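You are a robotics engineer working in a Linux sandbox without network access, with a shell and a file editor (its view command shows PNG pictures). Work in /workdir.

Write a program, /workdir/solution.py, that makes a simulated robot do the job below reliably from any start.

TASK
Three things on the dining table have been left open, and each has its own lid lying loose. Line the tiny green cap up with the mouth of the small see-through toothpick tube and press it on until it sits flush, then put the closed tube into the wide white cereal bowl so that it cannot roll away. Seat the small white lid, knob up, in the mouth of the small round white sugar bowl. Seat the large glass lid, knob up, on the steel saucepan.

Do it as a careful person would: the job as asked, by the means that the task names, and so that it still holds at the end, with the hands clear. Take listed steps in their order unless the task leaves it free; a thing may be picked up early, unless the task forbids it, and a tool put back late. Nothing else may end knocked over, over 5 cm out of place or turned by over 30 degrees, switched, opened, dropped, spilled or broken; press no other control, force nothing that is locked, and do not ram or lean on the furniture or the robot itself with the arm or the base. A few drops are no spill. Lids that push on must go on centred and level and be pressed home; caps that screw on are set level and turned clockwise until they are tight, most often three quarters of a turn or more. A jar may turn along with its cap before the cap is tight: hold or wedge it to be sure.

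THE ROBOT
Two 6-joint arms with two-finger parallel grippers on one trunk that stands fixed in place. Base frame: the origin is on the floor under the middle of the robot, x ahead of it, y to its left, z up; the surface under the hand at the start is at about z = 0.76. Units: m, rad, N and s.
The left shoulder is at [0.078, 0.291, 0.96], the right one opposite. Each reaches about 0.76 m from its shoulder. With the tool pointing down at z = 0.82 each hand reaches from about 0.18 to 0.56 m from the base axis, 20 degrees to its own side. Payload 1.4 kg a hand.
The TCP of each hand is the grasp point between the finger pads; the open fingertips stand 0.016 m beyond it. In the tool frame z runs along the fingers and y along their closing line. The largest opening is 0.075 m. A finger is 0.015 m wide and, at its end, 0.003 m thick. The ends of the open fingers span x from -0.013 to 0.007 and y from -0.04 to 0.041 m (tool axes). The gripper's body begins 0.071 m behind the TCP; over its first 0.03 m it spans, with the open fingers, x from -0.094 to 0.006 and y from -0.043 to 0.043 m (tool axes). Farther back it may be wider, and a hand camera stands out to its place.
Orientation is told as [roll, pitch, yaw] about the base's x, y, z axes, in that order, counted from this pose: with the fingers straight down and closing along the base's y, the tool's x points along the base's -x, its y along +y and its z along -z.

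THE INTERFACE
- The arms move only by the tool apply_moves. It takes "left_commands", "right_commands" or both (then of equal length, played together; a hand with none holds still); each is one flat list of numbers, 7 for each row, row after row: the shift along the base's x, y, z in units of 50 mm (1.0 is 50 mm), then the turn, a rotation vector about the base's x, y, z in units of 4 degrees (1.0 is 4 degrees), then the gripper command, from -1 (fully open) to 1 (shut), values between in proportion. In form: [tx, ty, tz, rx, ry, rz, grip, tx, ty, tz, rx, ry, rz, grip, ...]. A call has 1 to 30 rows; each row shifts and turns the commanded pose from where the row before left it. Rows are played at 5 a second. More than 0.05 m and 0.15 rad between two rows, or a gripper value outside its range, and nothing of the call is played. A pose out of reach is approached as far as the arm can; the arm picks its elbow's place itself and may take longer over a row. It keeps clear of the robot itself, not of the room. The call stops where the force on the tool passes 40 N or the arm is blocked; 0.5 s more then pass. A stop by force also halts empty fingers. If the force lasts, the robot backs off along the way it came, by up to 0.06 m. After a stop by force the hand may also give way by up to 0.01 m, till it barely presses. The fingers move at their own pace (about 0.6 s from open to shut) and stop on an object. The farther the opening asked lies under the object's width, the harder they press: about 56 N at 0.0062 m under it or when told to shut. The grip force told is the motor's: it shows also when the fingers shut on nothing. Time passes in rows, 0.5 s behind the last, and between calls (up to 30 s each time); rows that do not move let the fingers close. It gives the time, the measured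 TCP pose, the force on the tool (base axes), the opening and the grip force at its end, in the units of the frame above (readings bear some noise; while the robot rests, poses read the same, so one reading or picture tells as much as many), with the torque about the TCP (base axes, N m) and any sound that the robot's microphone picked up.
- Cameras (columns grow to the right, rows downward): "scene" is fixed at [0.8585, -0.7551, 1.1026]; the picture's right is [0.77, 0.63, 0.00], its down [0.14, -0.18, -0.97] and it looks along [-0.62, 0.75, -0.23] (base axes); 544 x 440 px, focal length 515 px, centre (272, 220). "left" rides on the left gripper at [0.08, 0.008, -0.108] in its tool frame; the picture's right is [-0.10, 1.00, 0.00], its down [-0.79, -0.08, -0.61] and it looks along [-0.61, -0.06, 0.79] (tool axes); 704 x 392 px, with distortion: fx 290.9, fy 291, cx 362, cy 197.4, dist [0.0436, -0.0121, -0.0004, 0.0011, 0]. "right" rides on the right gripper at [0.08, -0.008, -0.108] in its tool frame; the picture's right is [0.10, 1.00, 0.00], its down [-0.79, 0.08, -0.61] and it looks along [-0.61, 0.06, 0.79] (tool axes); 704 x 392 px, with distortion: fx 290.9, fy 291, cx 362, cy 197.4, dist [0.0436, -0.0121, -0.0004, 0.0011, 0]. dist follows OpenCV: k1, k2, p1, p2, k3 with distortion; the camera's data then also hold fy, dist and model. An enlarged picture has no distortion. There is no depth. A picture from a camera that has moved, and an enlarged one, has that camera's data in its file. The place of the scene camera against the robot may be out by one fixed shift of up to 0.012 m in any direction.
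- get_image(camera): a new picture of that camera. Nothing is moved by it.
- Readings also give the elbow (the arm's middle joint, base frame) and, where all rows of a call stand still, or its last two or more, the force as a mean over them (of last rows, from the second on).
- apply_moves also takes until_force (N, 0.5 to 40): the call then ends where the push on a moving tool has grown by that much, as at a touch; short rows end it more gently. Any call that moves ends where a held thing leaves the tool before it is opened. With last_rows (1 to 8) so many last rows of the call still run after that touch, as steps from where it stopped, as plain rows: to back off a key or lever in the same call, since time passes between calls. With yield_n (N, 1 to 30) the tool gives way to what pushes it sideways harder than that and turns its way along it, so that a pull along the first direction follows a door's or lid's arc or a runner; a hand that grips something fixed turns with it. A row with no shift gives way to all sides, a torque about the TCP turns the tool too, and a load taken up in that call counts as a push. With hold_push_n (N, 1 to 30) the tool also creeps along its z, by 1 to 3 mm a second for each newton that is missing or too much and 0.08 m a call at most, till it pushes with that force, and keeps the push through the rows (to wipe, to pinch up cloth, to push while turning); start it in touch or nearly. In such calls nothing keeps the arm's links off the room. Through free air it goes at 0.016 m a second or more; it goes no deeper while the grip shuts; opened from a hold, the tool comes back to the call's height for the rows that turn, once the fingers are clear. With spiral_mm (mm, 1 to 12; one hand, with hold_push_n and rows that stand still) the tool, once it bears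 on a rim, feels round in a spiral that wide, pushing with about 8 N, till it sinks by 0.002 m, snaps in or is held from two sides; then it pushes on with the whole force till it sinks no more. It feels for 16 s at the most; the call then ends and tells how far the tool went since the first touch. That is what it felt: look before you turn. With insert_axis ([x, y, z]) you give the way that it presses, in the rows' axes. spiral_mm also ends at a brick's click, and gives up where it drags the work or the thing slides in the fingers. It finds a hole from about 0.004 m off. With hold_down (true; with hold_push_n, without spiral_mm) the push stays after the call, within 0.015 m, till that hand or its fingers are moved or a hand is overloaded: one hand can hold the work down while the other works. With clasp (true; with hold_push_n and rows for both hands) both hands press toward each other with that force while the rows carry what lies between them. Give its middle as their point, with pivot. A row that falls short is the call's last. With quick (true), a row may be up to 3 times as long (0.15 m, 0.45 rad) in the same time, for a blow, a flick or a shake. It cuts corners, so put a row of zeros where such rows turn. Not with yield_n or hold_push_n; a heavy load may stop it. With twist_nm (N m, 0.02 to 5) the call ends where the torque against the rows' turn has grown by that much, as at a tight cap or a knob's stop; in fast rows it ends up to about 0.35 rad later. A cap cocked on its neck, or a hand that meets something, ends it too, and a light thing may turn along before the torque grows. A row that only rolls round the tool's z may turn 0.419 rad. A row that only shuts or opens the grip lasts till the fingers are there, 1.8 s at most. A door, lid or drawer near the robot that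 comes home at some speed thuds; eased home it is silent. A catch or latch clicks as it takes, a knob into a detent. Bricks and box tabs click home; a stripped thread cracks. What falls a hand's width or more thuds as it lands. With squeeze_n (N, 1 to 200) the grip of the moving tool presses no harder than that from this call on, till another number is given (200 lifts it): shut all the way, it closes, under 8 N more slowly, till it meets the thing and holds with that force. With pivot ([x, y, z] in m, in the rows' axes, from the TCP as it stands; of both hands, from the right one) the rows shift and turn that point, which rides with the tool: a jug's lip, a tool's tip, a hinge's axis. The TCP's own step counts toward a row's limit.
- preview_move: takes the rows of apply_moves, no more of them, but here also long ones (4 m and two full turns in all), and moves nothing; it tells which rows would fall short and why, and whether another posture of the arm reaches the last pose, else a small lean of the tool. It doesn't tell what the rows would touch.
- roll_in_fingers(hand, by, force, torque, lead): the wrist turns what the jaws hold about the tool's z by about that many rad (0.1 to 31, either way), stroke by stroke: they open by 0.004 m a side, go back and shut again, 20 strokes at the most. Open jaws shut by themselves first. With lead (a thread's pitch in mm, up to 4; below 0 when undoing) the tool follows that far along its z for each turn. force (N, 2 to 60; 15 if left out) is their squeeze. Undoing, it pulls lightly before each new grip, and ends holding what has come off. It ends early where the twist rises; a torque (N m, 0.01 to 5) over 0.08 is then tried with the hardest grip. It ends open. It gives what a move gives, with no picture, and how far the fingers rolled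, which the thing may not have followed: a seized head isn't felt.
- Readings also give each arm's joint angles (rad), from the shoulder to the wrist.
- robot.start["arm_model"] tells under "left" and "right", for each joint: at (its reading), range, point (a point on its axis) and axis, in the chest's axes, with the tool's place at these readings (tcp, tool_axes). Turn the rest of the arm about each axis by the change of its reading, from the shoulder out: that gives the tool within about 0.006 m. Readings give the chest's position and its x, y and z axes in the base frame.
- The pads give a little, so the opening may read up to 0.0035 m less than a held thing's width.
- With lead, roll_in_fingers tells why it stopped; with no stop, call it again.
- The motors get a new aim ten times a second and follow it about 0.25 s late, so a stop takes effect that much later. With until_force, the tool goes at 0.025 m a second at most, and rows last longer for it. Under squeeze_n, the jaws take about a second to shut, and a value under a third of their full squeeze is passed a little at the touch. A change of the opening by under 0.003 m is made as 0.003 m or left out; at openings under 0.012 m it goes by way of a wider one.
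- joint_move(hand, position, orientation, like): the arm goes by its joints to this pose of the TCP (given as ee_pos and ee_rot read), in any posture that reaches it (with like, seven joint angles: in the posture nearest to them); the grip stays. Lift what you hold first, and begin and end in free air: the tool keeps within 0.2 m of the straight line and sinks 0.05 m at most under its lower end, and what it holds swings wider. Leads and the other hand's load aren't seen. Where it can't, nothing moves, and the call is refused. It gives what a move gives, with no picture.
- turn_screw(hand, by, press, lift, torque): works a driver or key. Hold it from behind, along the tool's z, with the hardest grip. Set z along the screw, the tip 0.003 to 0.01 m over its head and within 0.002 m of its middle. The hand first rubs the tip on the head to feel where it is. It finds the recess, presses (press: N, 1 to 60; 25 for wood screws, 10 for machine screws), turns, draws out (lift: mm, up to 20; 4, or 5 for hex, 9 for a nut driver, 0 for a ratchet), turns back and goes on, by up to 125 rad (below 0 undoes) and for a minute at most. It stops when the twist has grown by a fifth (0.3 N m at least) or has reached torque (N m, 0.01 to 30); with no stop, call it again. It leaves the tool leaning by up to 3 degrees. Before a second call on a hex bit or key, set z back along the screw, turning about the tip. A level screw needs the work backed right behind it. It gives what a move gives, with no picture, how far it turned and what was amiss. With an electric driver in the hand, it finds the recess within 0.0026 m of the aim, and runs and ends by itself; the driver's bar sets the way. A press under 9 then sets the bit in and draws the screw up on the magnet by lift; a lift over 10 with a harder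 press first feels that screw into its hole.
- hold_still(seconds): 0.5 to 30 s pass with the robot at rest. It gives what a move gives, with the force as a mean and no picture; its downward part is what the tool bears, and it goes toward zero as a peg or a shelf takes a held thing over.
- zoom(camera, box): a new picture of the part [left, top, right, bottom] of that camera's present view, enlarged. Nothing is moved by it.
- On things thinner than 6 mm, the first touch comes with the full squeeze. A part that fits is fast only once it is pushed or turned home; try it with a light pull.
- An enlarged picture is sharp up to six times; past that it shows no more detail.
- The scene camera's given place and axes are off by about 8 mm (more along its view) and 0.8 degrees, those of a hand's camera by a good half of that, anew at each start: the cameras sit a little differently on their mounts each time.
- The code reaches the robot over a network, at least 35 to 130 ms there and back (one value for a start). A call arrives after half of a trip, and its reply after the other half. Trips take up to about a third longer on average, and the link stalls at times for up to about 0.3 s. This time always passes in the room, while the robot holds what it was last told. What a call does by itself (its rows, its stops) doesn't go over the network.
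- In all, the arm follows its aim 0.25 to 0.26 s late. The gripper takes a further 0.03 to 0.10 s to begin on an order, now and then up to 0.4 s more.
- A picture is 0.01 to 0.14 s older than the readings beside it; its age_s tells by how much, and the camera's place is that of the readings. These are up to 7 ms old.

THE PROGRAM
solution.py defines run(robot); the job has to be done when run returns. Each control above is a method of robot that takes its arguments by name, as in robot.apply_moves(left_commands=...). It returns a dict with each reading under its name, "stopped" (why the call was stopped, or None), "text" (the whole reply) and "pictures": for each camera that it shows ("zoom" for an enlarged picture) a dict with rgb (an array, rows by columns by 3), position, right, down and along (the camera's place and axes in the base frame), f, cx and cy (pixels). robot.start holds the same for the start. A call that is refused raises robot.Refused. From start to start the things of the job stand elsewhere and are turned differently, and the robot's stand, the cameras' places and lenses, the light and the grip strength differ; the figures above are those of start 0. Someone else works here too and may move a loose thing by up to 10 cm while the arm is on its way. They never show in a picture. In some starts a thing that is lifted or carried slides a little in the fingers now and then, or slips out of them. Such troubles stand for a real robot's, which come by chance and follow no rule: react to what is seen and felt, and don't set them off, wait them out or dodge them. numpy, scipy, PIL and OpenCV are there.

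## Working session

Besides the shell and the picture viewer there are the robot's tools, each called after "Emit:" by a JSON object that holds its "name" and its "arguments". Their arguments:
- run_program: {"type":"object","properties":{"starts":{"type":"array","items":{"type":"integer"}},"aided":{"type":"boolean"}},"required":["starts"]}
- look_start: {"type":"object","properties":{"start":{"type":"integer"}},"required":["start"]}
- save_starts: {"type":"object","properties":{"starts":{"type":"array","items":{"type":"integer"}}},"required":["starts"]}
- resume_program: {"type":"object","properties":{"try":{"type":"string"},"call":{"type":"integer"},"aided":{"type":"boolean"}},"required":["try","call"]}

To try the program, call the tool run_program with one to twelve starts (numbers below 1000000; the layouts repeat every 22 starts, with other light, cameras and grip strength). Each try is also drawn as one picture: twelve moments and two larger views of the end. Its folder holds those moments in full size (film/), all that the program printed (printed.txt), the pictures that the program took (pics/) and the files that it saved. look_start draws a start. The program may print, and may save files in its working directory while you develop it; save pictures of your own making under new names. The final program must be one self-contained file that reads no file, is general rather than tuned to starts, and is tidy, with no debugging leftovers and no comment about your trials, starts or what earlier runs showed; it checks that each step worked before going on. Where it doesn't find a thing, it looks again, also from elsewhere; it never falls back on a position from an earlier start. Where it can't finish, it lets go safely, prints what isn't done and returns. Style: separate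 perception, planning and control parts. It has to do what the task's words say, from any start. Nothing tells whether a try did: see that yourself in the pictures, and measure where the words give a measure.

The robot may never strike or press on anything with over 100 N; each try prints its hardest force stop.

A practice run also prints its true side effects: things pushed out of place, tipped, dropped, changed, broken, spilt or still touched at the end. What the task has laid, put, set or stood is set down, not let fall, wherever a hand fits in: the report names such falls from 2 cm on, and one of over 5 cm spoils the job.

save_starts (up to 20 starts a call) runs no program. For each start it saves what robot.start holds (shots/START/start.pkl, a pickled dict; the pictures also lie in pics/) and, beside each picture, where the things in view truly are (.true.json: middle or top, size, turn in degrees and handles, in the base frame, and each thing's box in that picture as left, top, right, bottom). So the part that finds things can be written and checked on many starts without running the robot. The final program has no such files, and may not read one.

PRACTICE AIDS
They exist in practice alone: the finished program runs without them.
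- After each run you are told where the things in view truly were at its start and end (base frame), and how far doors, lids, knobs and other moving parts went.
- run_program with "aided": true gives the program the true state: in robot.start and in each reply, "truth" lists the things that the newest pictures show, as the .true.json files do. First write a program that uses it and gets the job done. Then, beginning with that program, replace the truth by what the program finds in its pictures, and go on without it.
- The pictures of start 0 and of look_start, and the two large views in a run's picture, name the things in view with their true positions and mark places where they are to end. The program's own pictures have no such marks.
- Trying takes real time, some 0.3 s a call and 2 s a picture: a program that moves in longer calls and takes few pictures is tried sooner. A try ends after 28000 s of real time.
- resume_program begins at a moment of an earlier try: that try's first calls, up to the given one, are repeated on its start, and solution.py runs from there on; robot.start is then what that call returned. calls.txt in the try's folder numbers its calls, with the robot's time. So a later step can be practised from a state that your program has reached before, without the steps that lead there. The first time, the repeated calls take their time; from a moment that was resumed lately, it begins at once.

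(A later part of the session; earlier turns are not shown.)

```bash
cd /workdir && cat src/c_vision.py src/d_world.py
```

```text
# ---------------------------------------------------------------------------------------------------------------------
# Perception: pictures and contour fits
# ---------------------------------------------------------------------------------------------------------------------

Fit = namedtuple("Fit", "pose information pull quality coverage")


def camera_pose(picture):
    u, _, vt = np.linalg.svd(np.column_stack([picture["right"], picture["down"], picture["along"]]))
    return pose(u @ vt, picture["position"])


def convex_hides(hull, points, eye, margin):
    """Which points have the convex hull, grown by `margin`, between them and the eye."""
    planes = ConvexHull(hull).equations
    start = points @ planes[:, :3].T + planes[:, 3] - margin
    rate = (eye - points) @ planes[:, :3].T
    crossing = -start / np.where(np.abs(rate) < 1e-12, 1e-12, rate)
    enters = np.where(rate < 0, crossing, 0).max(axis=1)
    leaves = np.where(rate >= 0, crossing, 1).min(axis=1)
    return np.maximum(enters, 0) < np.minimum(leaves, 1)


class View:
    """One picture, freed of distortion, with its camera's pose and whatever may stand in the way."""

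    def __init__(self, picture):
        rgb = np.ascontiguousarray(picture["rgb"], np.uint8)
        self.f = np.array([picture["f"], picture.get("fy", picture["f"])], float)
        self.centre = np.array([picture["cx"], picture["cy"]], float) - 0.5
        self.valid = np.ones(rgb.shape[:2], np.uint8)
        if picture.get("dist") is not None:
            K = np.array([[self.f[0], 0, self.centre[0]], [0, self.f[1], self.centre[1]], [0, 0, 1]])
            maps = cv2.initUndistortRectifyMap(K, np.array(picture["dist"], float), None, K, rgb.shape[1::-1], cv2.CV_32FC1)
            rgb = cv2.remap(rgb, *maps, cv2.INTER_CUBIC, borderMode=cv2.BORDER_REPLICATE)
            self.valid = cv2.remap(self.valid, *maps, cv2.INTER_NEAREST)
        self.valid = cv2.erode(self.valid, np.ones((5, 5)), borderValue=0)
        self.free = self.valid.copy()
        self.pose = camera_pose(picture)
        self.lab = cv2.GaussianBlur(cv2.cvtColor(rgb.astype(np.float32) / 255, cv2.COLOR_RGB2Lab), (0, 0), 0.7)
        self.gx, self.gy = (cv2.Sobel(self.lab, -1, *order, scale=0.25) for order in ((1, 0), (0, 1)))
        self.faint = np.clip(1.5 * np.median(np.linalg.norm(self.gx, axis=2)), 0.5, 4.0)
        self.hulls, self.solids, self.fields = [], [], {}

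    @property
    def eye(self):
        return self.pose[:3, 3]

    def depth(self, points):
        return (np.asarray(points) - self.eye) @ self.pose[:3, 2]

    def project(self, points):
        local = (np.asarray(points, float) - self.eye) @ self.pose[:3, :3]
        return np.clip(local[..., :2] / np.maximum(local[..., 2:], 1e-4) * self.f + self.centre, -9000, 9000)

    def rays(self, pixels):
        xy = (np.asarray(pixels, float) - self.centre) / self.f
        return unit(np.concatenate([xy, np.ones_like(xy[..., :1])], axis=-1) @ self.pose[:3, :3].T)

    def on_level(self, pixels, z):
        rays = self.rays(pixels)
        return self.eye + rays * (z - self.eye[2]) / np.minimum(rays[..., 2:], -1e-3)

    def sample(self, image, pixels, method=cv2.INTER_LINEAR):
        flat = pixels.astype(np.float32).reshape(len(pixels), -1, 2)
        return cv2.remap(image, flat, None, method).reshape(pixels.shape[:-1] + image.shape[2:])

    def shows(self, pixels):
        """Which pixels lie in the picture and off the camera's own hand."""
        return self.sample(self.free, pixels, cv2.INTER_NEAREST) > 0

    def mask(self, hulls, grow):
        """Leaves out the pixels that show these hulls."""
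        covered = np.zeros_like(self.valid)
        for hull in hulls:
            cv2.fillConvexPoly(covered, cv2.convexHull(np.round(self.project(hull)).astype(np.int32)), 1)
        self.free = self.valid & (cv2.distanceTransform(1 - covered, cv2.DIST_L2, 3) > grow)

    def hidden(self, points):
        hidden = ~self.shows(self.project(points))
        for hull in self.hulls:
            hidden |= convex_hides(hull, points, self.eye, 1.5 * MM)
        for shape, T in self.solids:
            hidden |= shape.hides(apply(inverse(T), points), apply(inverse(T), self.eye))
        return hidden

    def contour(self, shape, T, count=None):
        across = shape.radius * self.f[0] / max(self.depth(apply(T, shape.middle)), 0.03)
        points, tangents = shape.contour(apply(inverse(T), self.eye), count or int(np.clip(1.5 * across, 20, 140)))
        return apply(T, points), tangents @ T[:3, :3].T

    def normals(self, points, tangents):
        return unit(self.project(points + 1e-4 * tangents) - self.project(points))[:, ::-1] * [1, -1]

    def edge_field(self, blur):
        """Edge directions as doubled-angle vectors, blurred: lines add up and texture cancels."""
        if blur not in self.fields:
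            xx, yy, xy = ((a * b).sum(2) for a, b in ((self.gx, self.gx), (self.gy, self.gy), (self.gx, self.gy)))
            weight = self.free / (xx + yy + (2 * self.faint) ** 2)
            field = np.dstack([(xx - yy) * weight, 2 * xy * weight]).astype(np.float32)
            field -= cv2.GaussianBlur(field, (0, 0), 4 * blur) * 0.5
            self.fields[blur] = cv2.GaussianBlur(field, (0, 0), blur)
        return self.fields[blur]

    def edge_offsets(self, pixels, normals, spread):
        """How far (px) along each normal the best edge lies, and how clear it is (0 to 1)."""
        steps = np.arange(-int(2.5 * spread) - 2, int(2.5 * spread) + 3)
        line = pixels[:, None] + steps[None, :, None] * normals[:, None]
        tangents = normals[:, ::-1] * [1, -1]
        gx, gy = (sum(self.sample(g, line + side * tangents[:, None]) for side in (-1.5, 0, 1.5)) / 3
                  for g in (self.gx, self.gy))
        slope = np.linalg.norm(gx * normals[:, None, :1] + gy * normals[:, None, 1:], axis=2)
        aligned = slope ** 2 / ((gx ** 2 + gy ** 2).sum(2) + 1e-6) * self.shows(line)
        before, peak, after = slope[:, :-2], slope[:, 1:-1], slope[:, 2:]
        offset = steps[1:-1] + np.clip(0.5 * (after - before) / np.maximum(2 * peak - before - after, 1e-6), -0.5, 0.5)
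        clear = ((peak > before) & (peak >= after)) * aligned[:, 1:-1] ** 3 * peak ** 2 / (peak ** 2 + self.faint ** 2)
        best = np.argmax(clear * (peak + 1) ** 0.2 * np.exp(-0.5 * (offset / spread) ** 2), axis=1)
        rows = np.arange(len(pixels))
        return offset[rows, best], clear[rows, best]


def fit_contour(view, shape, start, prior, covariance, spread):
    """Draws the shape's contour from `start` onto the picture's edges, held by the prior pose and its covariance."""
    T, stiffness = start, np.linalg.inv(covariance)
    finest = np.clip(view.f[0] / 900, 1.0, 1.6)
    for spread in list(np.geomspace(max(spread, 2 * finest), 1.3 * finest, 6)) + [1.3 * finest]:
        points, tangents = view.contour(shape, T)
        seen = ~view.hidden(points) if len(points) else np.zeros(0, bool)
        if seen.sum() < 12:
            return None
        points, normals = points[seen], view.normals(points[seen], tangents[seen])
        pixels = view.project(points)
        offset, clear = view.edge_offsets(pixels, normals, spread)
        gain = np.stack([((view.project(points + 1e-5 * e) - pixels) * normals).sum(1) for e in T[:3, :3].T], 1) / 1e-5
        J = np.hstack([gain, np.cross(apply(inverse(T), points), gain)])
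        home, step = pose_twist(inverse(T) @ prior), np.zeros(6)
        for _ in range(3):
            weight = clear / (1 + ((offset - J @ step) / (0.6 * spread)) ** 2) ** 2
            weight *= min(1.0, 40 / len(points)) / (0.5 * spread) ** 2
            information = (J.T * weight) @ J
            step = np.linalg.solve(information + stiffness, (J.T * weight) @ offset + stiffness @ home)
        T = T @ twist_pose(step)
    residual = offset - J @ step
    quality = np.mean(clear * np.exp(-0.5 * (residual / (1.2 * finest)) ** 2)) - 1.5 * max(0.3 - seen.mean(), 0)
    return Fit(T, information, (J.T * weight) @ residual, quality, seen.mean())


def search_contour(view, shape, orientations, region, place, scales, keep):
    """The likeliest poses of the shape with its middle in the pixel region (left, top, right, bottom), each with the
    precision it was sought to. `place` turns pixels into the points where the middle would be."""
    tile, found = 48 * max(1.0, view.f[0] / 400), []
    columns, rows = (np.linspace(a, b, int((b - a) / tile) + 2) for a, b in (region[::2], region[1::2]))
    for (left, right), (top, bottom) in itertools.product(zip(columns, columns[1:]), zip(rows, rows[1:])):
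        centre = place(np.array([left + right, top + bottom]) / 2)
        if not 0.05 < view.depth(centre) < 1.0:
            continue
        across = shape.size * view.f[0] / view.depth(centre)
        blur = min((1.5, 2.5, 4.0, 6.0), key=lambda b: abs(b - 0.04 * across))
        grid = np.stack(np.meshgrid(np.arange(left, right, 1.3 * blur), np.arange(top, bottom, 1.3 * blur)), -1).reshape(-1, 2)
        middles = view.eye + np.vstack([(place(grid) - view.eye) * scale for scale in scales])
        for R in orientations:
            points, tangents = view.contour(shape, pose(R, centre - R @ shape.middle), 36)
            if not len(points):
                continue
            x, y = view.normals(points, tangents).T
            pixels = view.project(points - centre + middles[:, None])
            field = view.sample(view.edge_field(blur), pixels)
            seen = np.maximum(view.shows(pixels).sum(1), 0.6 * len(points))
            score = (field[..., 0] * (x * x - y * y) + field[..., 1] * 2 * x * y).sum(1) / seen * blur ** 0.7
            best = score.argmax()
            found.append((score[best], pose(R, middles[best] - R @ shape.middle), blur))
    chosen = []
    for _, T, blur in sorted(found, key=lambda entry: -entry[0]):
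        if len(chosen) < keep and all(np.linalg.norm(apply(T, shape.middle) - apply(other, shape.middle)) > 0.3 * shape.size
                                      or angle_between(T[:3, 2], other[:3, 2]) > 12 * DEG for other, _ in chosen):
            chosen.append((T, blur))
    return chosen


def neighbours(view, shape, T):
    """Poses nearer, farther and aside from T: a contour with parallel lines may have caught on the wrong ones."""
    sight = apply(T, shape.middle) - view.eye
    aside = [level_direction(heading * DEG) * share * shape.radius
             for share, first in ((0.1, 0), (0.2, 22.5)) for heading in np.arange(first, 360, 45)]
    return [shifted(T, shift) for shift in [scale * sight for scale in (-0.08, -0.04, 0.04, 0.08)] + aside]


def colour_spots(view, colour, area=4e-4):
    """Pixels of the blobs, strongest first, that stand out from their surroundings by a colour (its product with their
    Lab values is greater by 1 or more) and would cover about `area` square metres on the table."""
    contrast = (view.lab @ colour).astype(np.float32)
    background = (cv2.medianBlur(np.clip(contrast * 6 + 128, 0, 255).astype(np.uint8), 61) - 128.0) / 6
    excess = cv2.GaussianBlur(contrast - background, (0, 0), 1.2) * view.free
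    spots = []
    for level in (1.0, 1.5, 2.2):
        count, labels, stats, centroids = cv2.connectedComponentsWithStats((excess > level).astype(np.uint8))
        for k in range(1, count):
            point = view.on_level(centroids[k], TABLE + 0.011)
            covered = stats[k, cv2.CC_STAT_AREA] * view.depth(point) ** 3 / np.linalg.norm(point - view.eye) / view.f[0] ** 2
            if 0.2 * area < covered < 3.5 * area and all(np.linalg.norm(point - other) > 0.025 for _, other, _ in spots):
                spots.append((excess[labels == k].mean() * min(1.0, covered / area) ** 0.5, point, centroids[k]))
    return [pixel for _, _, pixel in sorted(spots, key=lambda spot: -spot[0])]


def finger_tip(lightness, guess):
    """The pixel of the dark finger's end near `guess`, or None where the background is too dark to tell."""
    left, top = np.round(guess - [34, 36]).astype(int)
    patch = cv2.resize(lightness[top:top + 80, left:left + 68], None, fx=4, fy=4, interpolation=cv2.INTER_CUBIC)
    finger = np.percentile(patch[-40:], 15)
    level = (np.median(patch[:100]) + finger) / 2
    for _ in range(2):
        labels = cv2.connectedComponents((patch < level).astype(np.uint8))[1]
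        foot = labels[-1][labels[-1] > 0]
        if not len(foot):
            return None
        rows, columns = np.nonzero(labels == np.bincount(foot).argmax())
        end, across = rows.min(), columns[rows < rows.min() + 8]
        if end < 20 or np.ptp(across) > 32:
            return None
        behind = np.median(patch[end - 18:end - 8, across.min():across.max() + 1])
        if behind < finger + 15:
            return None
        level = (behind + finger) / 2
    return np.array([left + (across.mean() + 0.5) / 4 - 0.5, top + end / 4 - 0.5])


# ---------------------------------------------------------------------------------------------------------------------
# Perception: one Kalman filter for where the hands, their cameras and the things truly are
# ---------------------------------------------------------------------------------------------------------------------

def variances(shift, turn):
    return np.diag(np.r_[np.broadcast_to(shift, 3), np.broadcast_to(turn, 3)] ** 2)


def surprise(expected, found, covariance):
    """By how many standard errors a found pose lies off the expected one; a turn about the own axis doesn't count."""
    error = pose_twist(inverse(expected) @ found)[:5]
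    return np.sqrt(error @ np.linalg.solve(covariance[:5, :5], error))


class Hand:
    """A hand's readings and what is known of their errors: joint offsets, passing play, and the camera's mount."""

    def __init__(self, side, start, index):
        self.side, self.sign = side, 1 if side == "left" else -1
        self.kinematics = Kinematics(start["arm_model"][side], np.array(start["chest position"]))
        self.offsets, self.play = np.zeros(6), np.zeros(6)
        self.offset_index, self.play_index, self.mount_index = (slice(index + k, index + k + 6) for k in (0, 6, 12))
        self.read(start)
        self.given_mount = inverse(self.reading) @ camera_pose(start["pictures"][side])
        self.mount = self.given_mount.copy()

    def read(self, reply):
        turn = Rotation.from_euler("xyz", reply[self.side + "_ee_rot"]).as_matrix()
        self.reading = pose(turn @ TOOL_DOWN, reply[self.side + "_ee_pos"])
        self.opening = reply[self.side + "_opening"]

    def true_pose(self, reading):
        q = self.kinematics.joints(reading)[0]
        return advanced(self.kinematics.chain(q + self.offsets)[0] @ inverse(self.kinematics.chain(q)[0]) @ reading, self.play)

    def reading_for(self, goal):
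        reading = goal
        for _ in range(3):
            reading = advanced(reading, difference(goal, self.true_pose(reading)))
        return reading

    @property
    def pose(self):
        return self.true_pose(self.reading)

    @property
    def camera(self):
        return self.pose @ self.mount

    def margin(self, poses):
        """Joint margins (rad) at true tool poses, one or a stack, with the offsets allowed for."""
        return self.kinematics.margin(poses, self.offsets)


class Thing:
    """A thing of the job. Its pose is kept in the base frame, or in the tool frame while a hand holds it. A thing that
    is no longer `sure` keeps its last pose, as an obstacle, until it is found again; one that has `strayed` was missed
    at its place and hasn't been looked for since."""

    def __init__(self, name, index):
        self.name, self.kind, self.index = name, KINDS[name], slice(index, index + 6)
        self.shape, self.small = self.kind.shape, self.kind.colour is not None
        self.holder = self.local = self.last_seen = None
        self.sure = self.strayed = False

    @property
    def known(self):
        return self.local is not None

    @property
    def pose(self):
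        return self.holder.pose @ self.local if self.holder else self.local

    @property
    def middle(self):
        return apply(self.pose, self.shape.middle)

    @property
    def axis(self):
        return self.pose[:3, 2]


class World:
    PLAY = variances(1.5 * MM, 0.25 * DEG)

    def __init__(self, start):
        self.hands = {side: Hand(side, start, 18 * k) for k, side in enumerate(("left", "right"))}
        self.things = {name: Thing(name, 36 + 6 * k) for k, name in enumerate(KINDS)}
        self.P = np.eye(36 + 6 * len(self.things))
        for hand in self.hands.values():
            self._reset(hand.offset_index, np.diag(np.array([0.7, 1.4, 1.4, 2.8, 0.9, 2.2]) * DEG) ** 2)
            self._reset(hand.play_index, self.PLAY)
            self._reset(hand.mount_index, variances(3.5 * MM, 0.4 * DEG))

    def other(self, hand):
        return next(other for other in self.hands.values() if other is not hand)

    def held_by(self, hand):
        return [thing for thing in self.things.values() if thing.holder is hand]

    def _reset(self, index, covariance):
        self.P[index, :] = self.P[:, index] = 0
        self.P[index, index] = covariance

    def note_readings(self, reply):
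        """Takes new readings; the farther a hand has moved, the less is known of its play."""
        for hand in self.hands.values():
            before = hand.reading
            hand.read(reply)
            step = difference(hand.reading, before)
            way = np.linalg.norm(step[:3]) + 0.15 * np.linalg.norm(step[3:])
            if way > 0.6 * MM:
                kept = 0.93 * np.exp(-way / 0.15)
                hand.play *= kept
                self.P[hand.play_index, :] *= kept
                self.P[:, hand.play_index] *= kept
                self.P[hand.play_index, hand.play_index] += (1 - kept ** 2) * self.PLAY
                self.P[hand.offset_index, hand.offset_index] += np.eye(6) * (0.12 * DEG) ** 2 * way

    def spread(self, thing, T, shift, turn, axes=np.eye(3)):
        """The covariance, in the thing's own frame, of errors about its middle that are given along `axes`."""
        A = adjoint(inverse(T) @ pose(axes, apply(T, thing.shape.middle)))
        return A @ variances(shift, turn) @ A.T

    def place(self, thing, T, shift, turn, holder=None):
        """Puts a thing at the base pose T, with these standard errors along the base's axes (the tool's, if held)."""
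        thing.holder, thing.local, thing.sure = holder, inverse(holder.pose) @ T if holder else T, True
        self._reset(thing.index, self.spread(thing, T, shift, turn, holder.pose[:3, :3] if holder else np.eye(3)))

    def rest(self, thing, T, shift):
        """Puts a thing on the table, where its height and lean are known, or less surely on a vessel's floor."""
        raised_by = apply(T, thing.shape.middle)[2] - thing.shape.resting_height(T[:3, :3]) - TABLE
        height, lean = (0.4 * MM, 0.2 * DEG) if raised_by < 2 * MM else (2.5 * MM, 6 * DEG)
        self.place(thing, T, [shift, shift, height], [lean, lean, 10 * DEG])

    def vessel_under(self, point):
        vessels = [self.things[name] for name in VESSELS if self.things[name].known]
        return next((vessel for vessel in vessels
                     if np.linalg.norm((point - vessel.middle)[:2]) < 0.7 * vessel.shape.radius), None)

    def floor_under(self, point):
        """The level on which a small thing would lie under a point."""
        return TABLE + VESSEL_FLOOR * bool(self.vessel_under(point))

    def forget(self, thing):
        thing.holder, thing.local, thing.sure = None, None, False

    def lose(self, thing):
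        """Forgets a thing that has fallen or may have been mistaken, but for the place under it. A lid is taken to have
        caught on the vessel under it."""
        under = thing.middle * [1, 1, 0]
        self.forget(thing)
        vessel, thing.last_seen = self.vessel_under(under), under + UP * (self.floor_under(under) + 0.011)
        if vessel and not thing.small:
            self.place(thing, along_axis(under + UP * (TABLE + vessel.shape.height - 4 * MM)), [8 * MM, 8 * MM, 3 * MM], 7 * DEG)
            thing.sure, thing.last_seen = False, thing.middle

    def loosen(self, thing, amount=1.0):
        """Allows for a slide between the fingers, or a nudge on the table."""
        if thing.holder:
            slack = self.spread(thing, thing.pose, np.array([4, 0.2, 4]) * MM, np.array([1.5, 8, 1.5]) * DEG, thing.holder.pose[:3, :3])
        else:
            slack = self.spread(thing, thing.pose, np.array([6, 6, 0]) * MM, np.array([0, 0, 8]) * DEG)
        self.P[thing.index, thing.index] += amount ** 2 * slack

    def jolt(self, hand):
        """Allows for the arm's bending under a change of load, which its readings don't show."""
        self.P[hand.play_index, hand.play_index] += variances(2.5 * MM, 0.6 * DEG)

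    def _hand_jacobian(self, hand):
        J = np.zeros((6, len(self.P)))
        J[:, hand.offset_index] = hand.kinematics.chain(hand.kinematics.joints(hand.reading)[0] + hand.offsets)[1]
        J[:, hand.play_index] = adjoint(pose(np.eye(3), hand.pose[:3, 3]))
        return J

    def tilt_error(self, hand):
        """The standard error (rad) of how the hand leans."""
        J = self._hand_jacobian(hand)[3:5]
        return np.sqrt(np.trace(J @ self.P @ J.T))

    def _jacobian(self, hand, thing):
        """How the state moves the thing, in its own frame, against the hand's camera."""
        J = -self._hand_jacobian(hand)
        J[:, hand.mount_index] = -adjoint(hand.camera)
        if thing.holder:
            J += self._hand_jacobian(thing.holder)
        J = adjoint(inverse(thing.pose)) @ J
        J[:, thing.index] = np.eye(6)
        return J

    def uncertainty(self, hand, thing):
        """Covariance of the thing's pose as the hand's camera sees it."""
        J = self._jacobian(hand, thing)
        return J @ self.P @ J.T + variances(0.3 * MM, 0.2 * DEG)

    def _correct(self, change):
        for hand in self.hands.values():
            hand.offsets += change[hand.offset_index]
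            hand.play += change[hand.play_index]
            hand.mount = hand.mount @ twist_pose(change[hand.mount_index])
        for thing in self.things.values():
            if thing.known:
                thing.local = thing.local @ twist_pose(change[thing.index])

    def observe(self, hand, thing, view, fit):
        """Takes in a contour fit, allowing for the errors of the thing's model."""
        seen = inverse(view.pose) @ fit.pose
        distance = view.depth(apply(fit.pose, thing.shape.middle))
        floor = self.spread(thing, fit.pose, [0.15 * MM, 0.15 * MM, 0.012 * distance], 0.4 * DEG, view.pose[:3, :3])
        temper = np.linalg.inv(np.eye(6) + fit.information @ floor)
        information, pull = temper @ fit.information, temper @ fit.pull
        total = np.zeros(len(self.P))
        for _ in range(3):
            J = self._jacobian(hand, thing)
            target = inverse(thing.pose) @ hand.camera @ seen
            error = np.r_[target[:3, 3], rotvec(turn_onto(UP, target[:3, 2]))]
            gain = self.P @ J.T @ np.linalg.inv(np.eye(6) + information @ J @ self.P @ J.T)
            change = gain @ (information @ (error + J @ total) + pull) - total
            self._correct(change)
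            total += change
        self.P -= gain @ information @ J @ self.P
        self.P = (self.P + self.P.T) / 2
        thing.sure, thing.strayed, thing.last_seen = True, False, thing.middle

    def observe_tips(self, hand, view, pixels):
        """Takes in where the ends of the open fingers show, which ties the camera to the tool."""
        tips, pixels = Gripper.tips(hand.opening), np.ravel(pixels)

        def projected(twist):
            local = apply(inverse(hand.mount @ twist_pose(twist)), tips)
            return (local[:, :2] / local[:, 2:] * view.f + view.centre).ravel()

        total = np.zeros(len(self.P))
        for _ in range(3):
            J = np.zeros((4, len(self.P)))
            J[:, hand.mount_index] = np.array([projected(1e-5 * e) - projected(np.zeros(6)) for e in np.eye(6)]).T / 1e-5
            weight = np.linalg.inv(J @ self.P @ J.T + 0.6 ** 2 * np.eye(4))
            error = pixels - projected(np.zeros(6)) + J @ total
            if not total.any() and error @ weight @ error > 25:
                return False
            change = self.P @ J.T @ weight @ error - total
            self._correct(change)
            total += change
        self.P -= self.P @ J.T @ weight @ J @ self.P
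        return True
```

```bash
cd /workdir && cat src/e_eyes.py src/g_control.py
```

```text
# ---------------------------------------------------------------------------------------------------------------------
# Perception: looking for the things and keeping track of them
# ---------------------------------------------------------------------------------------------------------------------

Proposal = namedtuple("Proposal", "thing resting fit")


def quality_of(fit):
    return fit.quality if fit else 0.0


def merit_of(proposal):
    """A proposal's quality, marked down where little of the thing shows, and up for glass, whose lines are faint."""
    if not proposal:
        return 0.0
    return proposal.fit.quality - 0.25 * max(0.8 - proposal.fit.coverage, 0) + 0.06 * isinstance(proposal.thing.shape, GlassShape)


def best_fit(fits):
    return max(fits, key=quality_of, default=None)


def in_work_area(point):
    return 0.15 < point[0] < 0.88 and abs(point[1]) < 0.62


class Eyes:
    """Takes pictures with the hands' cameras and brings the world up to date from them."""

    POOR, FAIR, GOOD = 0.36, 0.48, 0.68

    def __init__(self, robot, world):
        self.robot, self.world = robot, world
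        self.wide = {hand: View(robot.start["pictures"][side]) for side, hand in world.hands.items()}
        self.tip_views = dict.fromkeys(self.wide, 0)

    def take(self, hand, points=None, border=0.0):
        """A picture from the hand's camera: whole, or enlarged so as to show `points` and a border (m) round them."""
        wide = self.wide[hand]
        wide.pose, size = hand.camera, np.array(wide.valid.shape[::-1])
        if points is not None:
            pixels, pad = wide.project(points), border * wide.f[0] / max(np.mean(wide.depth(points)), 0.05)
            low, high = np.clip([pixels.min(axis=0) - pad, pixels.max(axis=0) + pad], 0, size)
            half = size / 2 * max(np.max((high - low) / size), 1 / 6)
            if half[0] < 0.42 * size[0]:
                middle = np.clip((low + high) / 2, half, size - half)
                box = [int(value) for value in np.r_[middle - half, middle + half]]
                return self._open(hand, self.robot.zoom(camera=hand.side, box=box)["pictures"]["zoom"])
        view = self._open(hand, self.robot.get_image(camera=hand.side)["pictures"][hand.side])
        self.calibrate(hand, view)
        return view

    def _open(self, hand, picture):
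        hand.reading = camera_pose(picture) @ inverse(hand.given_mount)
        return View(picture)

    def calibrate(self, hand, view):
        """Ties the camera to the tool by the ends of the open fingers, in the first few pictures that show them."""
        if self.tip_views[hand] >= 3 or hand.opening < Gripper.WIDEST - MM:
            return
        view.pose = hand.camera
        guesses = view.project(apply(hand.pose, Gripper.tips(hand.opening)))
        found = [finger_tip(view.lab[..., 0], guess) for guess in guesses]
        if all(tip is not None for tip in found) and self.world.observe_tips(hand, view, found):
            self.tip_views[hand] += 1

    def _aim(self, hand, view, thing):
        """Gives the view its camera's best known pose, and all that may hide the thing."""
        view.pose = hand.camera
        hulls = {other: [apply(other.pose, hull) for hull in Gripper.hulls(other.opening)] for other in self.wide}
        own = hulls.pop(hand)[:-2]
        view.hulls = [PLATE] + [hull for parts in hulls.values() for hull in parts]
        view.solids = [(other.shape, other.pose) for other in self.world.things.values() if other.sure and other is not thing]
        if thing.holder is hand and thing.small:
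            view.hulls += own
            view.mask([], 0)
        else:
            view.mask(own, view.f[0] * (0.008 if self.tip_views[hand] else 0.03))

    def _fit(self, view, thing, start, covariance, spread):
        """A fit of the thing's contour that agrees with what is believed of its pose, or None."""
        fit = fit_contour(view, thing.shape, start, thing.pose, covariance, spread)
        if quality_of(fit) > self.POOR and surprise(thing.pose, fit.pose, covariance) < 4.5:
            return fit

    def _match(self, hand, view, thing):
        """The best fit within the present uncertainty of the thing's pose."""
        shape, R, depth = thing.shape, thing.pose[:3, :3], view.depth(thing.middle)
        covariance = self.world.uncertainty(hand, thing)
        J = (view.pose[:3, :2].T @ R) @ np.hstack([np.eye(3), np.cross(np.eye(3), shape.middle).T])
        scatter = np.sqrt(np.linalg.eigvalsh(J @ covariance @ J.T)[-1]) * view.f[0] / depth
        starts = [(thing.pose, min(scatter, 4.0))]
        if scatter > 2.5:
            centre, reach = view.project(thing.middle), 3 * scatter + 4
            sizes, directions = np.linalg.eigh(covariance[3:5, 3:5])
            lean = np.r_[directions[:, 1] * np.sqrt(sizes[1]), 0]
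            leans = (-2, -1, 0, 1, 2) if np.linalg.norm(lean) > 3 * DEG else (0,)

            def place(pixels):
                rays = view.rays(pixels)
                return view.eye + rays * depth / (rays @ view.pose[:3, 2])[..., None]

            starts += search_contour(view, shape, [R @ rotation(k * lean) for k in leans], np.r_[centre - reach, centre + reach],
                                     place, (0.95, 1, 1.05), 3)
        fit = best_fit([self._fit(view, thing, start, covariance, 1.5 * spread) for start, spread in starts])
        if scatter > 2.5 and quality_of(fit) < self.GOOD and not thing.small:
            nearby = neighbours(view, shape, fit.pose if fit else thing.pose)[4:]
            fit = best_fit([fit] + [self._fit(view, thing, start, covariance, 4) for start in nearby])
        return fit if quality_of(fit) > self.FAIR else None

    def _shown(self, view, thing):
        """The share of the thing's contour that the view should show."""
        if view.depth(thing.middle) < 0.05:
            return 0.0
        points = view.contour(thing.shape, thing.pose)[0]
        return 1 - view.hidden(points).mean() if len(points) else 0.0

    def in_sight(self, hand, thing):
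        """Whether enough of a thing should show to the hand's camera."""
        self._aim(hand, self.wide[hand], thing)
        return self._shown(self.wide[hand], thing) > 0.35

    def track(self, hand, view, thing):
        """Finds the thing about where it is believed to be, if need be after allowing for a slide or a nudge.
        Returns whether it was there."""
        self._aim(hand, view, thing)
        if self._shown(view, thing) < 0.2:
            return False
        fit = self._match(hand, view, thing)
        if quality_of(fit) < self.GOOD:
            before = self.world.P.copy()
            self.world.loosen(thing)
            self.world.jolt(hand)
            wider = self._match(hand, view, thing)
            if quality_of(wider) > max(quality_of(fit), self.FAIR) + 0.06:
                fit = wider
            else:
                self.world.P = before
        if fit:
            self.world.observe(hand, thing, view, fit)
        return bool(fit)

    def _toned_right(self, view, thing, T):
        """Whether the darker parts of the thing at T would be about as light against the table as those of its kind."""
        def lightness(points):
            points = points[~view.hidden(points)]
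            return view.sample(view.lab[..., 0], view.project(points)) if len(points) else np.zeros(0)

        r, z, low, high = thing.kind.tone
        around = np.array([level_direction(heading * DEG) for heading in range(0, 360, 10)])
        disc = np.vstack([around * r * share + UP * z for share in np.sqrt(np.linspace(0.02, 1, 12))]) * MM
        own, table = lightness(apply(T, disc)), lightness(apply(T, around * 1.5 * thing.shape.radius))
        return len(own) > 30 and len(table) > 3 and low <= np.percentile(own, 10) / np.percentile(table, 75) <= high

    def propose(self, hand, view, thing, region=None, floor=TABLE):
        """The best match for a thing lying on a level, in the whole picture or a pixel region of it, or None."""
        shape, found = thing.shape, []
        before = thing.holder, thing.local, thing.sure, self.world.P.copy()
        self._aim(hand, view, thing)
        region = np.r_[0, 0, view.valid.shape[::-1]] if region is None else region
        scales = (0.92, 1, 1.08) if self.world.tilt_error(hand) > 1.5 * DEG else (1,)

        def consider(start, spread, rest):
            middle = view.on_level(view.project(apply(start, shape.middle)), floor + shape.resting_height(rest))
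            resting = pose(rest, middle - rest @ shape.middle)
            self.world.rest(thing, resting, 0.03)
            fit = self._fit(view, thing, start, self.world.uncertainty(hand, thing), spread)
            if fit and fit.coverage > 0.4 and in_work_area(middle) and (thing.small or self._toned_right(view, thing, fit.pose)):
                found.append(Proposal(thing, resting, fit))

        for height, rests in itertools.groupby(thing.kind.rests, lambda R: round(shape.resting_height(R), 4)):
            rests = list(rests)
            place = functools.partial(view.on_level, z=floor + height)
            for start, blur in search_contour(view, shape, rests, region, place, scales, 6 if rests[1:] else 4):
                consider(start, 1.5 * blur, start[:3, :3])
        best = None
        while found and merit_of(max(found, key=merit_of)) > merit_of(best) + 0.02:
            best = max(found, key=merit_of)
            for start in neighbours(view, shape, best.fit.pose)[:4 if thing.small or best.fit.quality > 0.75 else None]:
                consider(start, 3, best.resting[:3, :3])
        thing.holder, thing.local, thing.sure, self.world.P = before
        return max(found, key=merit_of, default=None)

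    def _accept(self, hand, view, proposal):
        self.world.rest(proposal.thing, proposal.resting, 0.03)
        self.world.observe(hand, proposal.thing, view, proposal.fit)

    def _place_taken(self, proposal):
        return any(np.linalg.norm((other.middle - proposal.resting[:3, 3])[:2]) < 0.75 * (other.shape.radius + proposal.thing.shape.radius)
                   for other in self.world.things.values() if other.sure and not other.small and not other.holder)

    def review(self, hand, view):
        """Checks all the larger things that a whole picture should show, and seeks those that are missing."""
        large = [thing for thing in self.world.things.values() if not thing.small and not thing.holder]
        for thing in large:
            if thing.known and not self.track(hand, view, thing) and thing.sure and self._shown(view, thing) > 0.55:
                thing.sure, thing.strayed = False, True
        proposals = [self.propose(hand, view, thing) for thing in large if not thing.sure]
        for proposal in sorted(filter(None, proposals), key=merit_of, reverse=True):
            if merit_of(proposal) > self.FAIR + 0.08 and not self._place_taken(proposal):
                self._accept(hand, view, proposal)

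    def _region(self, view, point, reach):
        centre, reach = view.project(point), reach * view.f[0] / view.depth(point)
        return np.r_[centre - reach, centre + reach]

    def likely_spots(self, hand, view, thing):
        """Where a whole picture may show a small thing: the spots of its colour that lie in free view."""
        self._aim(hand, view, thing)
        spots = []
        for pixel in colour_spots(view, thing.kind.colour):
            floor = self.world.floor_under(view.on_level(pixel, TABLE + VESSEL_FLOOR + 0.011))
            spots.append(view.on_level(pixel, floor + 0.011))
        return [spot for spot in spots if in_work_area(spot) and not view.hidden(spot[None] + 0.008 * UP)[0]]

    def seek(self, hand, view, thing):
        """Seeks a small thing in enlarged pictures of the likeliest spots."""
        found = []
        for spot in self.likely_spots(hand, view, thing)[:5]:
            close = self.take(hand, spot[None], 1.7 * thing.shape.size)
            close.pose = hand.camera
            region = self._region(close, spot, 0.8 * thing.shape.size)
            found.append((close, self.propose(hand, close, thing, region, self.world.floor_under(spot))))
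            if merit_of(found[-1][1]) > self.GOOD - 0.06:
                break
        close, proposal = max(found, key=lambda entry: merit_of(entry[1]), default=(None, None))
        if merit_of(proposal) > self.FAIR + 0.06:
            self._accept(hand, close, proposal)

    def glance(self, hand, *wanted):
        """Takes a whole picture, reviews it, and seeks the wanted small things that are missing."""
        view = self.take(hand)
        self.review(hand, view)
        for thing in wanted:
            if thing.small and not thing.sure:
                self.seek(hand, view, thing)

    def inspect(self, hand, *things):
        """Takes a close picture of the things. Returns, for each, whether it was there."""
        view = self.take(hand, np.vstack([apply(thing.pose, thing.shape.surface()) for thing in things]), 0.01)
        return [self.track(hand, view, thing) for thing in things]

    def cap_gap(self, hand, closed):
        """How far (m) the cap stands off from flush on the closed tube, by a close picture; None if in doubt."""
        view = self.take(hand, apply(closed.pose, closed.shape.surface()), 0.01)
        self._aim(hand, view, closed)
        cap, tube, expected = KINDS["cap"].shape, KINDS["tube"].shape, ahead(closed.pose, CAP_HOME)
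        top = fit_contour(view, cap, expected, expected, variances(MM, 2 * DEG), 8)
        if quality_of(top) > self.FAIR:
            view.solids.append((cap, top.pose))
            home, covariance = ahead(top.pose, -CAP_HOME), variances(np.array([1.5, 1.5, 3]) * MM, 2.5 * DEG)
            body = best_fit([fit_contour(view, tube, ahead(home, -gap), home, covariance, 8) for gap in np.arange(0, 5) * MM])
            if quality_of(body) > self.FAIR:
                return (inverse(body.pose) @ top.pose)[2, 3] - CAP_HOME


# ---------------------------------------------------------------------------------------------------------------------
# Control
# ---------------------------------------------------------------------------------------------------------------------

class Trouble(Exception):
    """Something went wrong that a new attempt may mend."""


class Arms:
    """Moves the hands to true poses, and passes the readings on to the world. A hand's aim is the pose that its motors
    are told; the joints are springs with friction that draw the hand toward it."""

    ROW_UNITS = np.repeat([0.05, 4 * DEG], 3)
    STIFFNESS = np.array([80.0, 80, 80, 10, 10, 10])
    LAGS = np.array([[-3, -13, -6, -4.5, -4, -4], [3, 9, 6, 4.5, 4, 4]]) / 1000

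    def __init__(self, robot, world):
        self.robot, self.world = robot, world
        self.aims = {hand: hand.reading for hand in world.hands.values()}
        self.grips = dict.fromkeys(self.aims, -1.0)
        self.lags = {hand: self.LAGS.copy() for hand in self.aims}
        self.snapped = False

    def take_charge(self):
        """Tells each arm to stay where it is, so that its aim is known exactly."""
        for hand, aim in self.aims.items():
            angles = Rotation.from_matrix(aim[:3, :3] @ TOOL_DOWN.T).as_euler("xyz")
            with contextlib.suppress(self.robot.Refused):
                self.note(self.robot.joint_move(hand=hand.side, position=aim[:3, 3].tolist(), orientation=angles.tolist()))

    def rows(self, hand, aims, pace):
        """The aim after each row on the way through these aims, kept within the arm's reach."""
        def divided(start, end, pace):
            step = difference(end, start)
            count = int(np.ceil(max(np.linalg.norm(step[:3]) / 0.04, np.linalg.norm(step[3:]) / 0.12) / pace - 0.01))
            return [advanced(start, step * (k + 1) / count) for k in range(count)]

        rows = [self.aims[hand]]
        for aim in aims:
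            for row in divided(rows[-1], aim, pace):
                rows += divided(rows[-1], hand.kinematics.within_reach(row), 1.2)
        return rows[1:]

    def commands(self, tables):
        return {hand.side + "_commands": [float(value) for step in map(difference, rows, [self.aims[hand]] + rows)
                                          for value in (*step / self.ROW_UNITS, self.grips[hand])]
                for hand, rows in tables.items()}

    def play(self, tables, rest=2, **options):
        """Plays the hands' rows together and lets them come to rest."""
        count = max(map(len, tables.values())) + rest
        tables = {hand: rows + (rows[-1:] or [self.aims[hand]]) * (count - len(rows)) for hand, rows in tables.items()}
        for first in range(0, count, 30):
            part = {hand: rows[first:first + 30] for hand, rows in tables.items()}
            try:
                reply = self.robot.apply_moves(**self.commands(part), **options)
            except self.robot.Refused as refusal:
                raise Trouble(str(refusal)) from refusal
            self.note(reply)
            for hand, rows in part.items():
                fell_short = reply["stopped"] or f"{hand.side} hand out of reach" in reply["text"]
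                self.aims[hand] = hand.reading if fell_short else rows[-1]
            if reply["stopped"]:
                self.note(self.robot.hold_still(seconds=1.0))
            self.check_loads()
            if reply["stopped"]:
                raise Trouble(reply["stopped"])

    def note(self, reply):
        self.world.note_readings(reply)
        for sound in re.findall(r"snap|pop", " ".join(re.findall(r"^heard.*", reply["text"], re.MULTILINE))):
            self.snapped = sound == "snap"

    def check_loads(self):
        lost = [thing for hand in self.aims if hand.opening < 8 * MM for thing in self.world.held_by(hand)]
        for thing in lost:
            self.world.lose(thing)
        if lost:
            raise Trouble(f"the {lost[0].name} slipped out of the fingers")

    def strain_for(self, hand, q, force, point):
        """How far the joints' aims must lie off their angles q to push with a force at a point of the tool frame."""
        twists = hand.kinematics.chain(q)[1]
        return twists.T @ np.r_[force, np.cross(apply(hand.kinematics.tool(q), point), force)] / self.STIFFNESS

    def sag(self, hand, q):
        """The joints' strain that bears a hand's load."""
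        return sum(self.strain_for(hand, q, UP * thing.kind.weight, apply(thing.local, thing.shape.middle))
                   for thing in self.world.held_by(hand))

    def strain(self, hand):
        """How far each joint's aim lies off its angle, beyond what bears the load."""
        q = hand.kinematics.joints(hand.reading)[0]
        return hand.kinematics.joints(self.aims[hand])[0] - q - self.sag(hand, q)

    def steer(self, hand, path, pace, keep=False, free=True):
        """Takes a hand straight from one true pose of the path to the next, allowing for its load and for the lag of
        each joint either way. With `keep`, a joint keeps whatever greater strain it has built up. A move through `free`
        air shows what the lags are at present."""
        kinematics, (low, high), aims = hand.kinematics, self.lags[hand], []
        first = q = kinematics.joints(hand.reading)[0]
        strain = self.strain(hand) if keep else np.clip(self.strain(hand), low, high)
        for T in path:
            before, q = q, kinematics.joints(hand.reading_for(T))[0]
            step = q - before
            strain = strain + (step > 0.0012) * np.clip(high - strain, 0, high - low) - (step < -0.0012) * np.clip(strain - low, 0, high - low)
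            aims.append(kinematics.tool(q + self.sag(hand, q) + strain))
        self.play({hand: self.rows(hand, aims, pace)}, rest=1 if keep else 2)
        if free:
            moved = kinematics.joints(hand.reading)[0] - first if len(path) == 1 else step / 4
            found = np.clip(self.strain(hand) / self.LAGS, 0.2, 2.2) * self.LAGS
            self.lags[hand] += 0.5 * (found - self.lags[hand]) * (np.array([[-1], [1]]) * moved > 0.003)

    def follow(self, hand, path, pace=1.0):
        self.steer(hand, path, pace)

    def push(self, hand, path, pace=0.1):
        """Moves a short way and into touch: what the hand still lacks is added to its strain."""
        self.steer(hand, path, pace, keep=True, free=False)

    def settle(self, hand, goal, tolerance=MM, tries=4, slack=0.0):
        """Creeps until a hand is at a true pose, or at most `slack` above or below it."""
        for _ in range(tries):
            near = raised(goal, np.clip(hand.pose[2, 3] - goal[2, 3], -slack, slack))
            error = difference(near, hand.pose)
            if np.linalg.norm(error[:3]) < tolerance and np.linalg.norm(error[3:]) < tolerance / 0.05:
                break
            self.steer(hand, [near], 0.25, keep=True)

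    def relax(self, hand, sink=0.0):
        """Takes the strain off an arm by aiming where it is, or a little lower."""
        self.play({hand: self.rows(hand, [raised(hand.reading, -sink)], 0.15)}, rest=1)

    def open(self, hand, opening=Gripper.WIDEST):
        grip = 1 - 2 * opening / Gripper.WIDEST
        if grip != self.grips[hand]:
            self.grips[hand] = grip
            self.play({hand: []}, rest=3)

    def shut(self, hand, squeeze):
        self.grips[hand] = 1.0
        self.play({hand: []}, rest=3, squeeze_n=squeeze)

    def press_together(self, hand, other, point, direction, forces):
        """Has `hand` push along a direction and `other` push back at the same point, with each of the forces in turn
        until a snap is heard, and then eases off."""
        stands = {own: (own.kinematics.joints(own.reading)[0], own.reading[:3, :3] @ own.pose[:3, :3].T @ direction * sign,
                        apply(inverse(own.pose), point)) for own, sign in ((hand, 1), (other, -1))}

        def ramp(force):
            ends = {own: own.kinematics.tool(q + self.strain_for(own, q, force * way, at)) for own, (q, way, at) in stands.items()}
            return {own: [own.kinematics.within_reach(advanced(self.aims[own], difference(end, self.aims[own]) * k / 7))
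                          for k in range(1, 8)] for own, end in ends.items()}

        for force in forces:
            if "near the other arm" in self.robot.preview_move(**self.commands(ramp(force)))["text"]:
                break
            self.play(ramp(force), rest=3)
            if self.snapped:
                break
        self.play(ramp(1.5))
```

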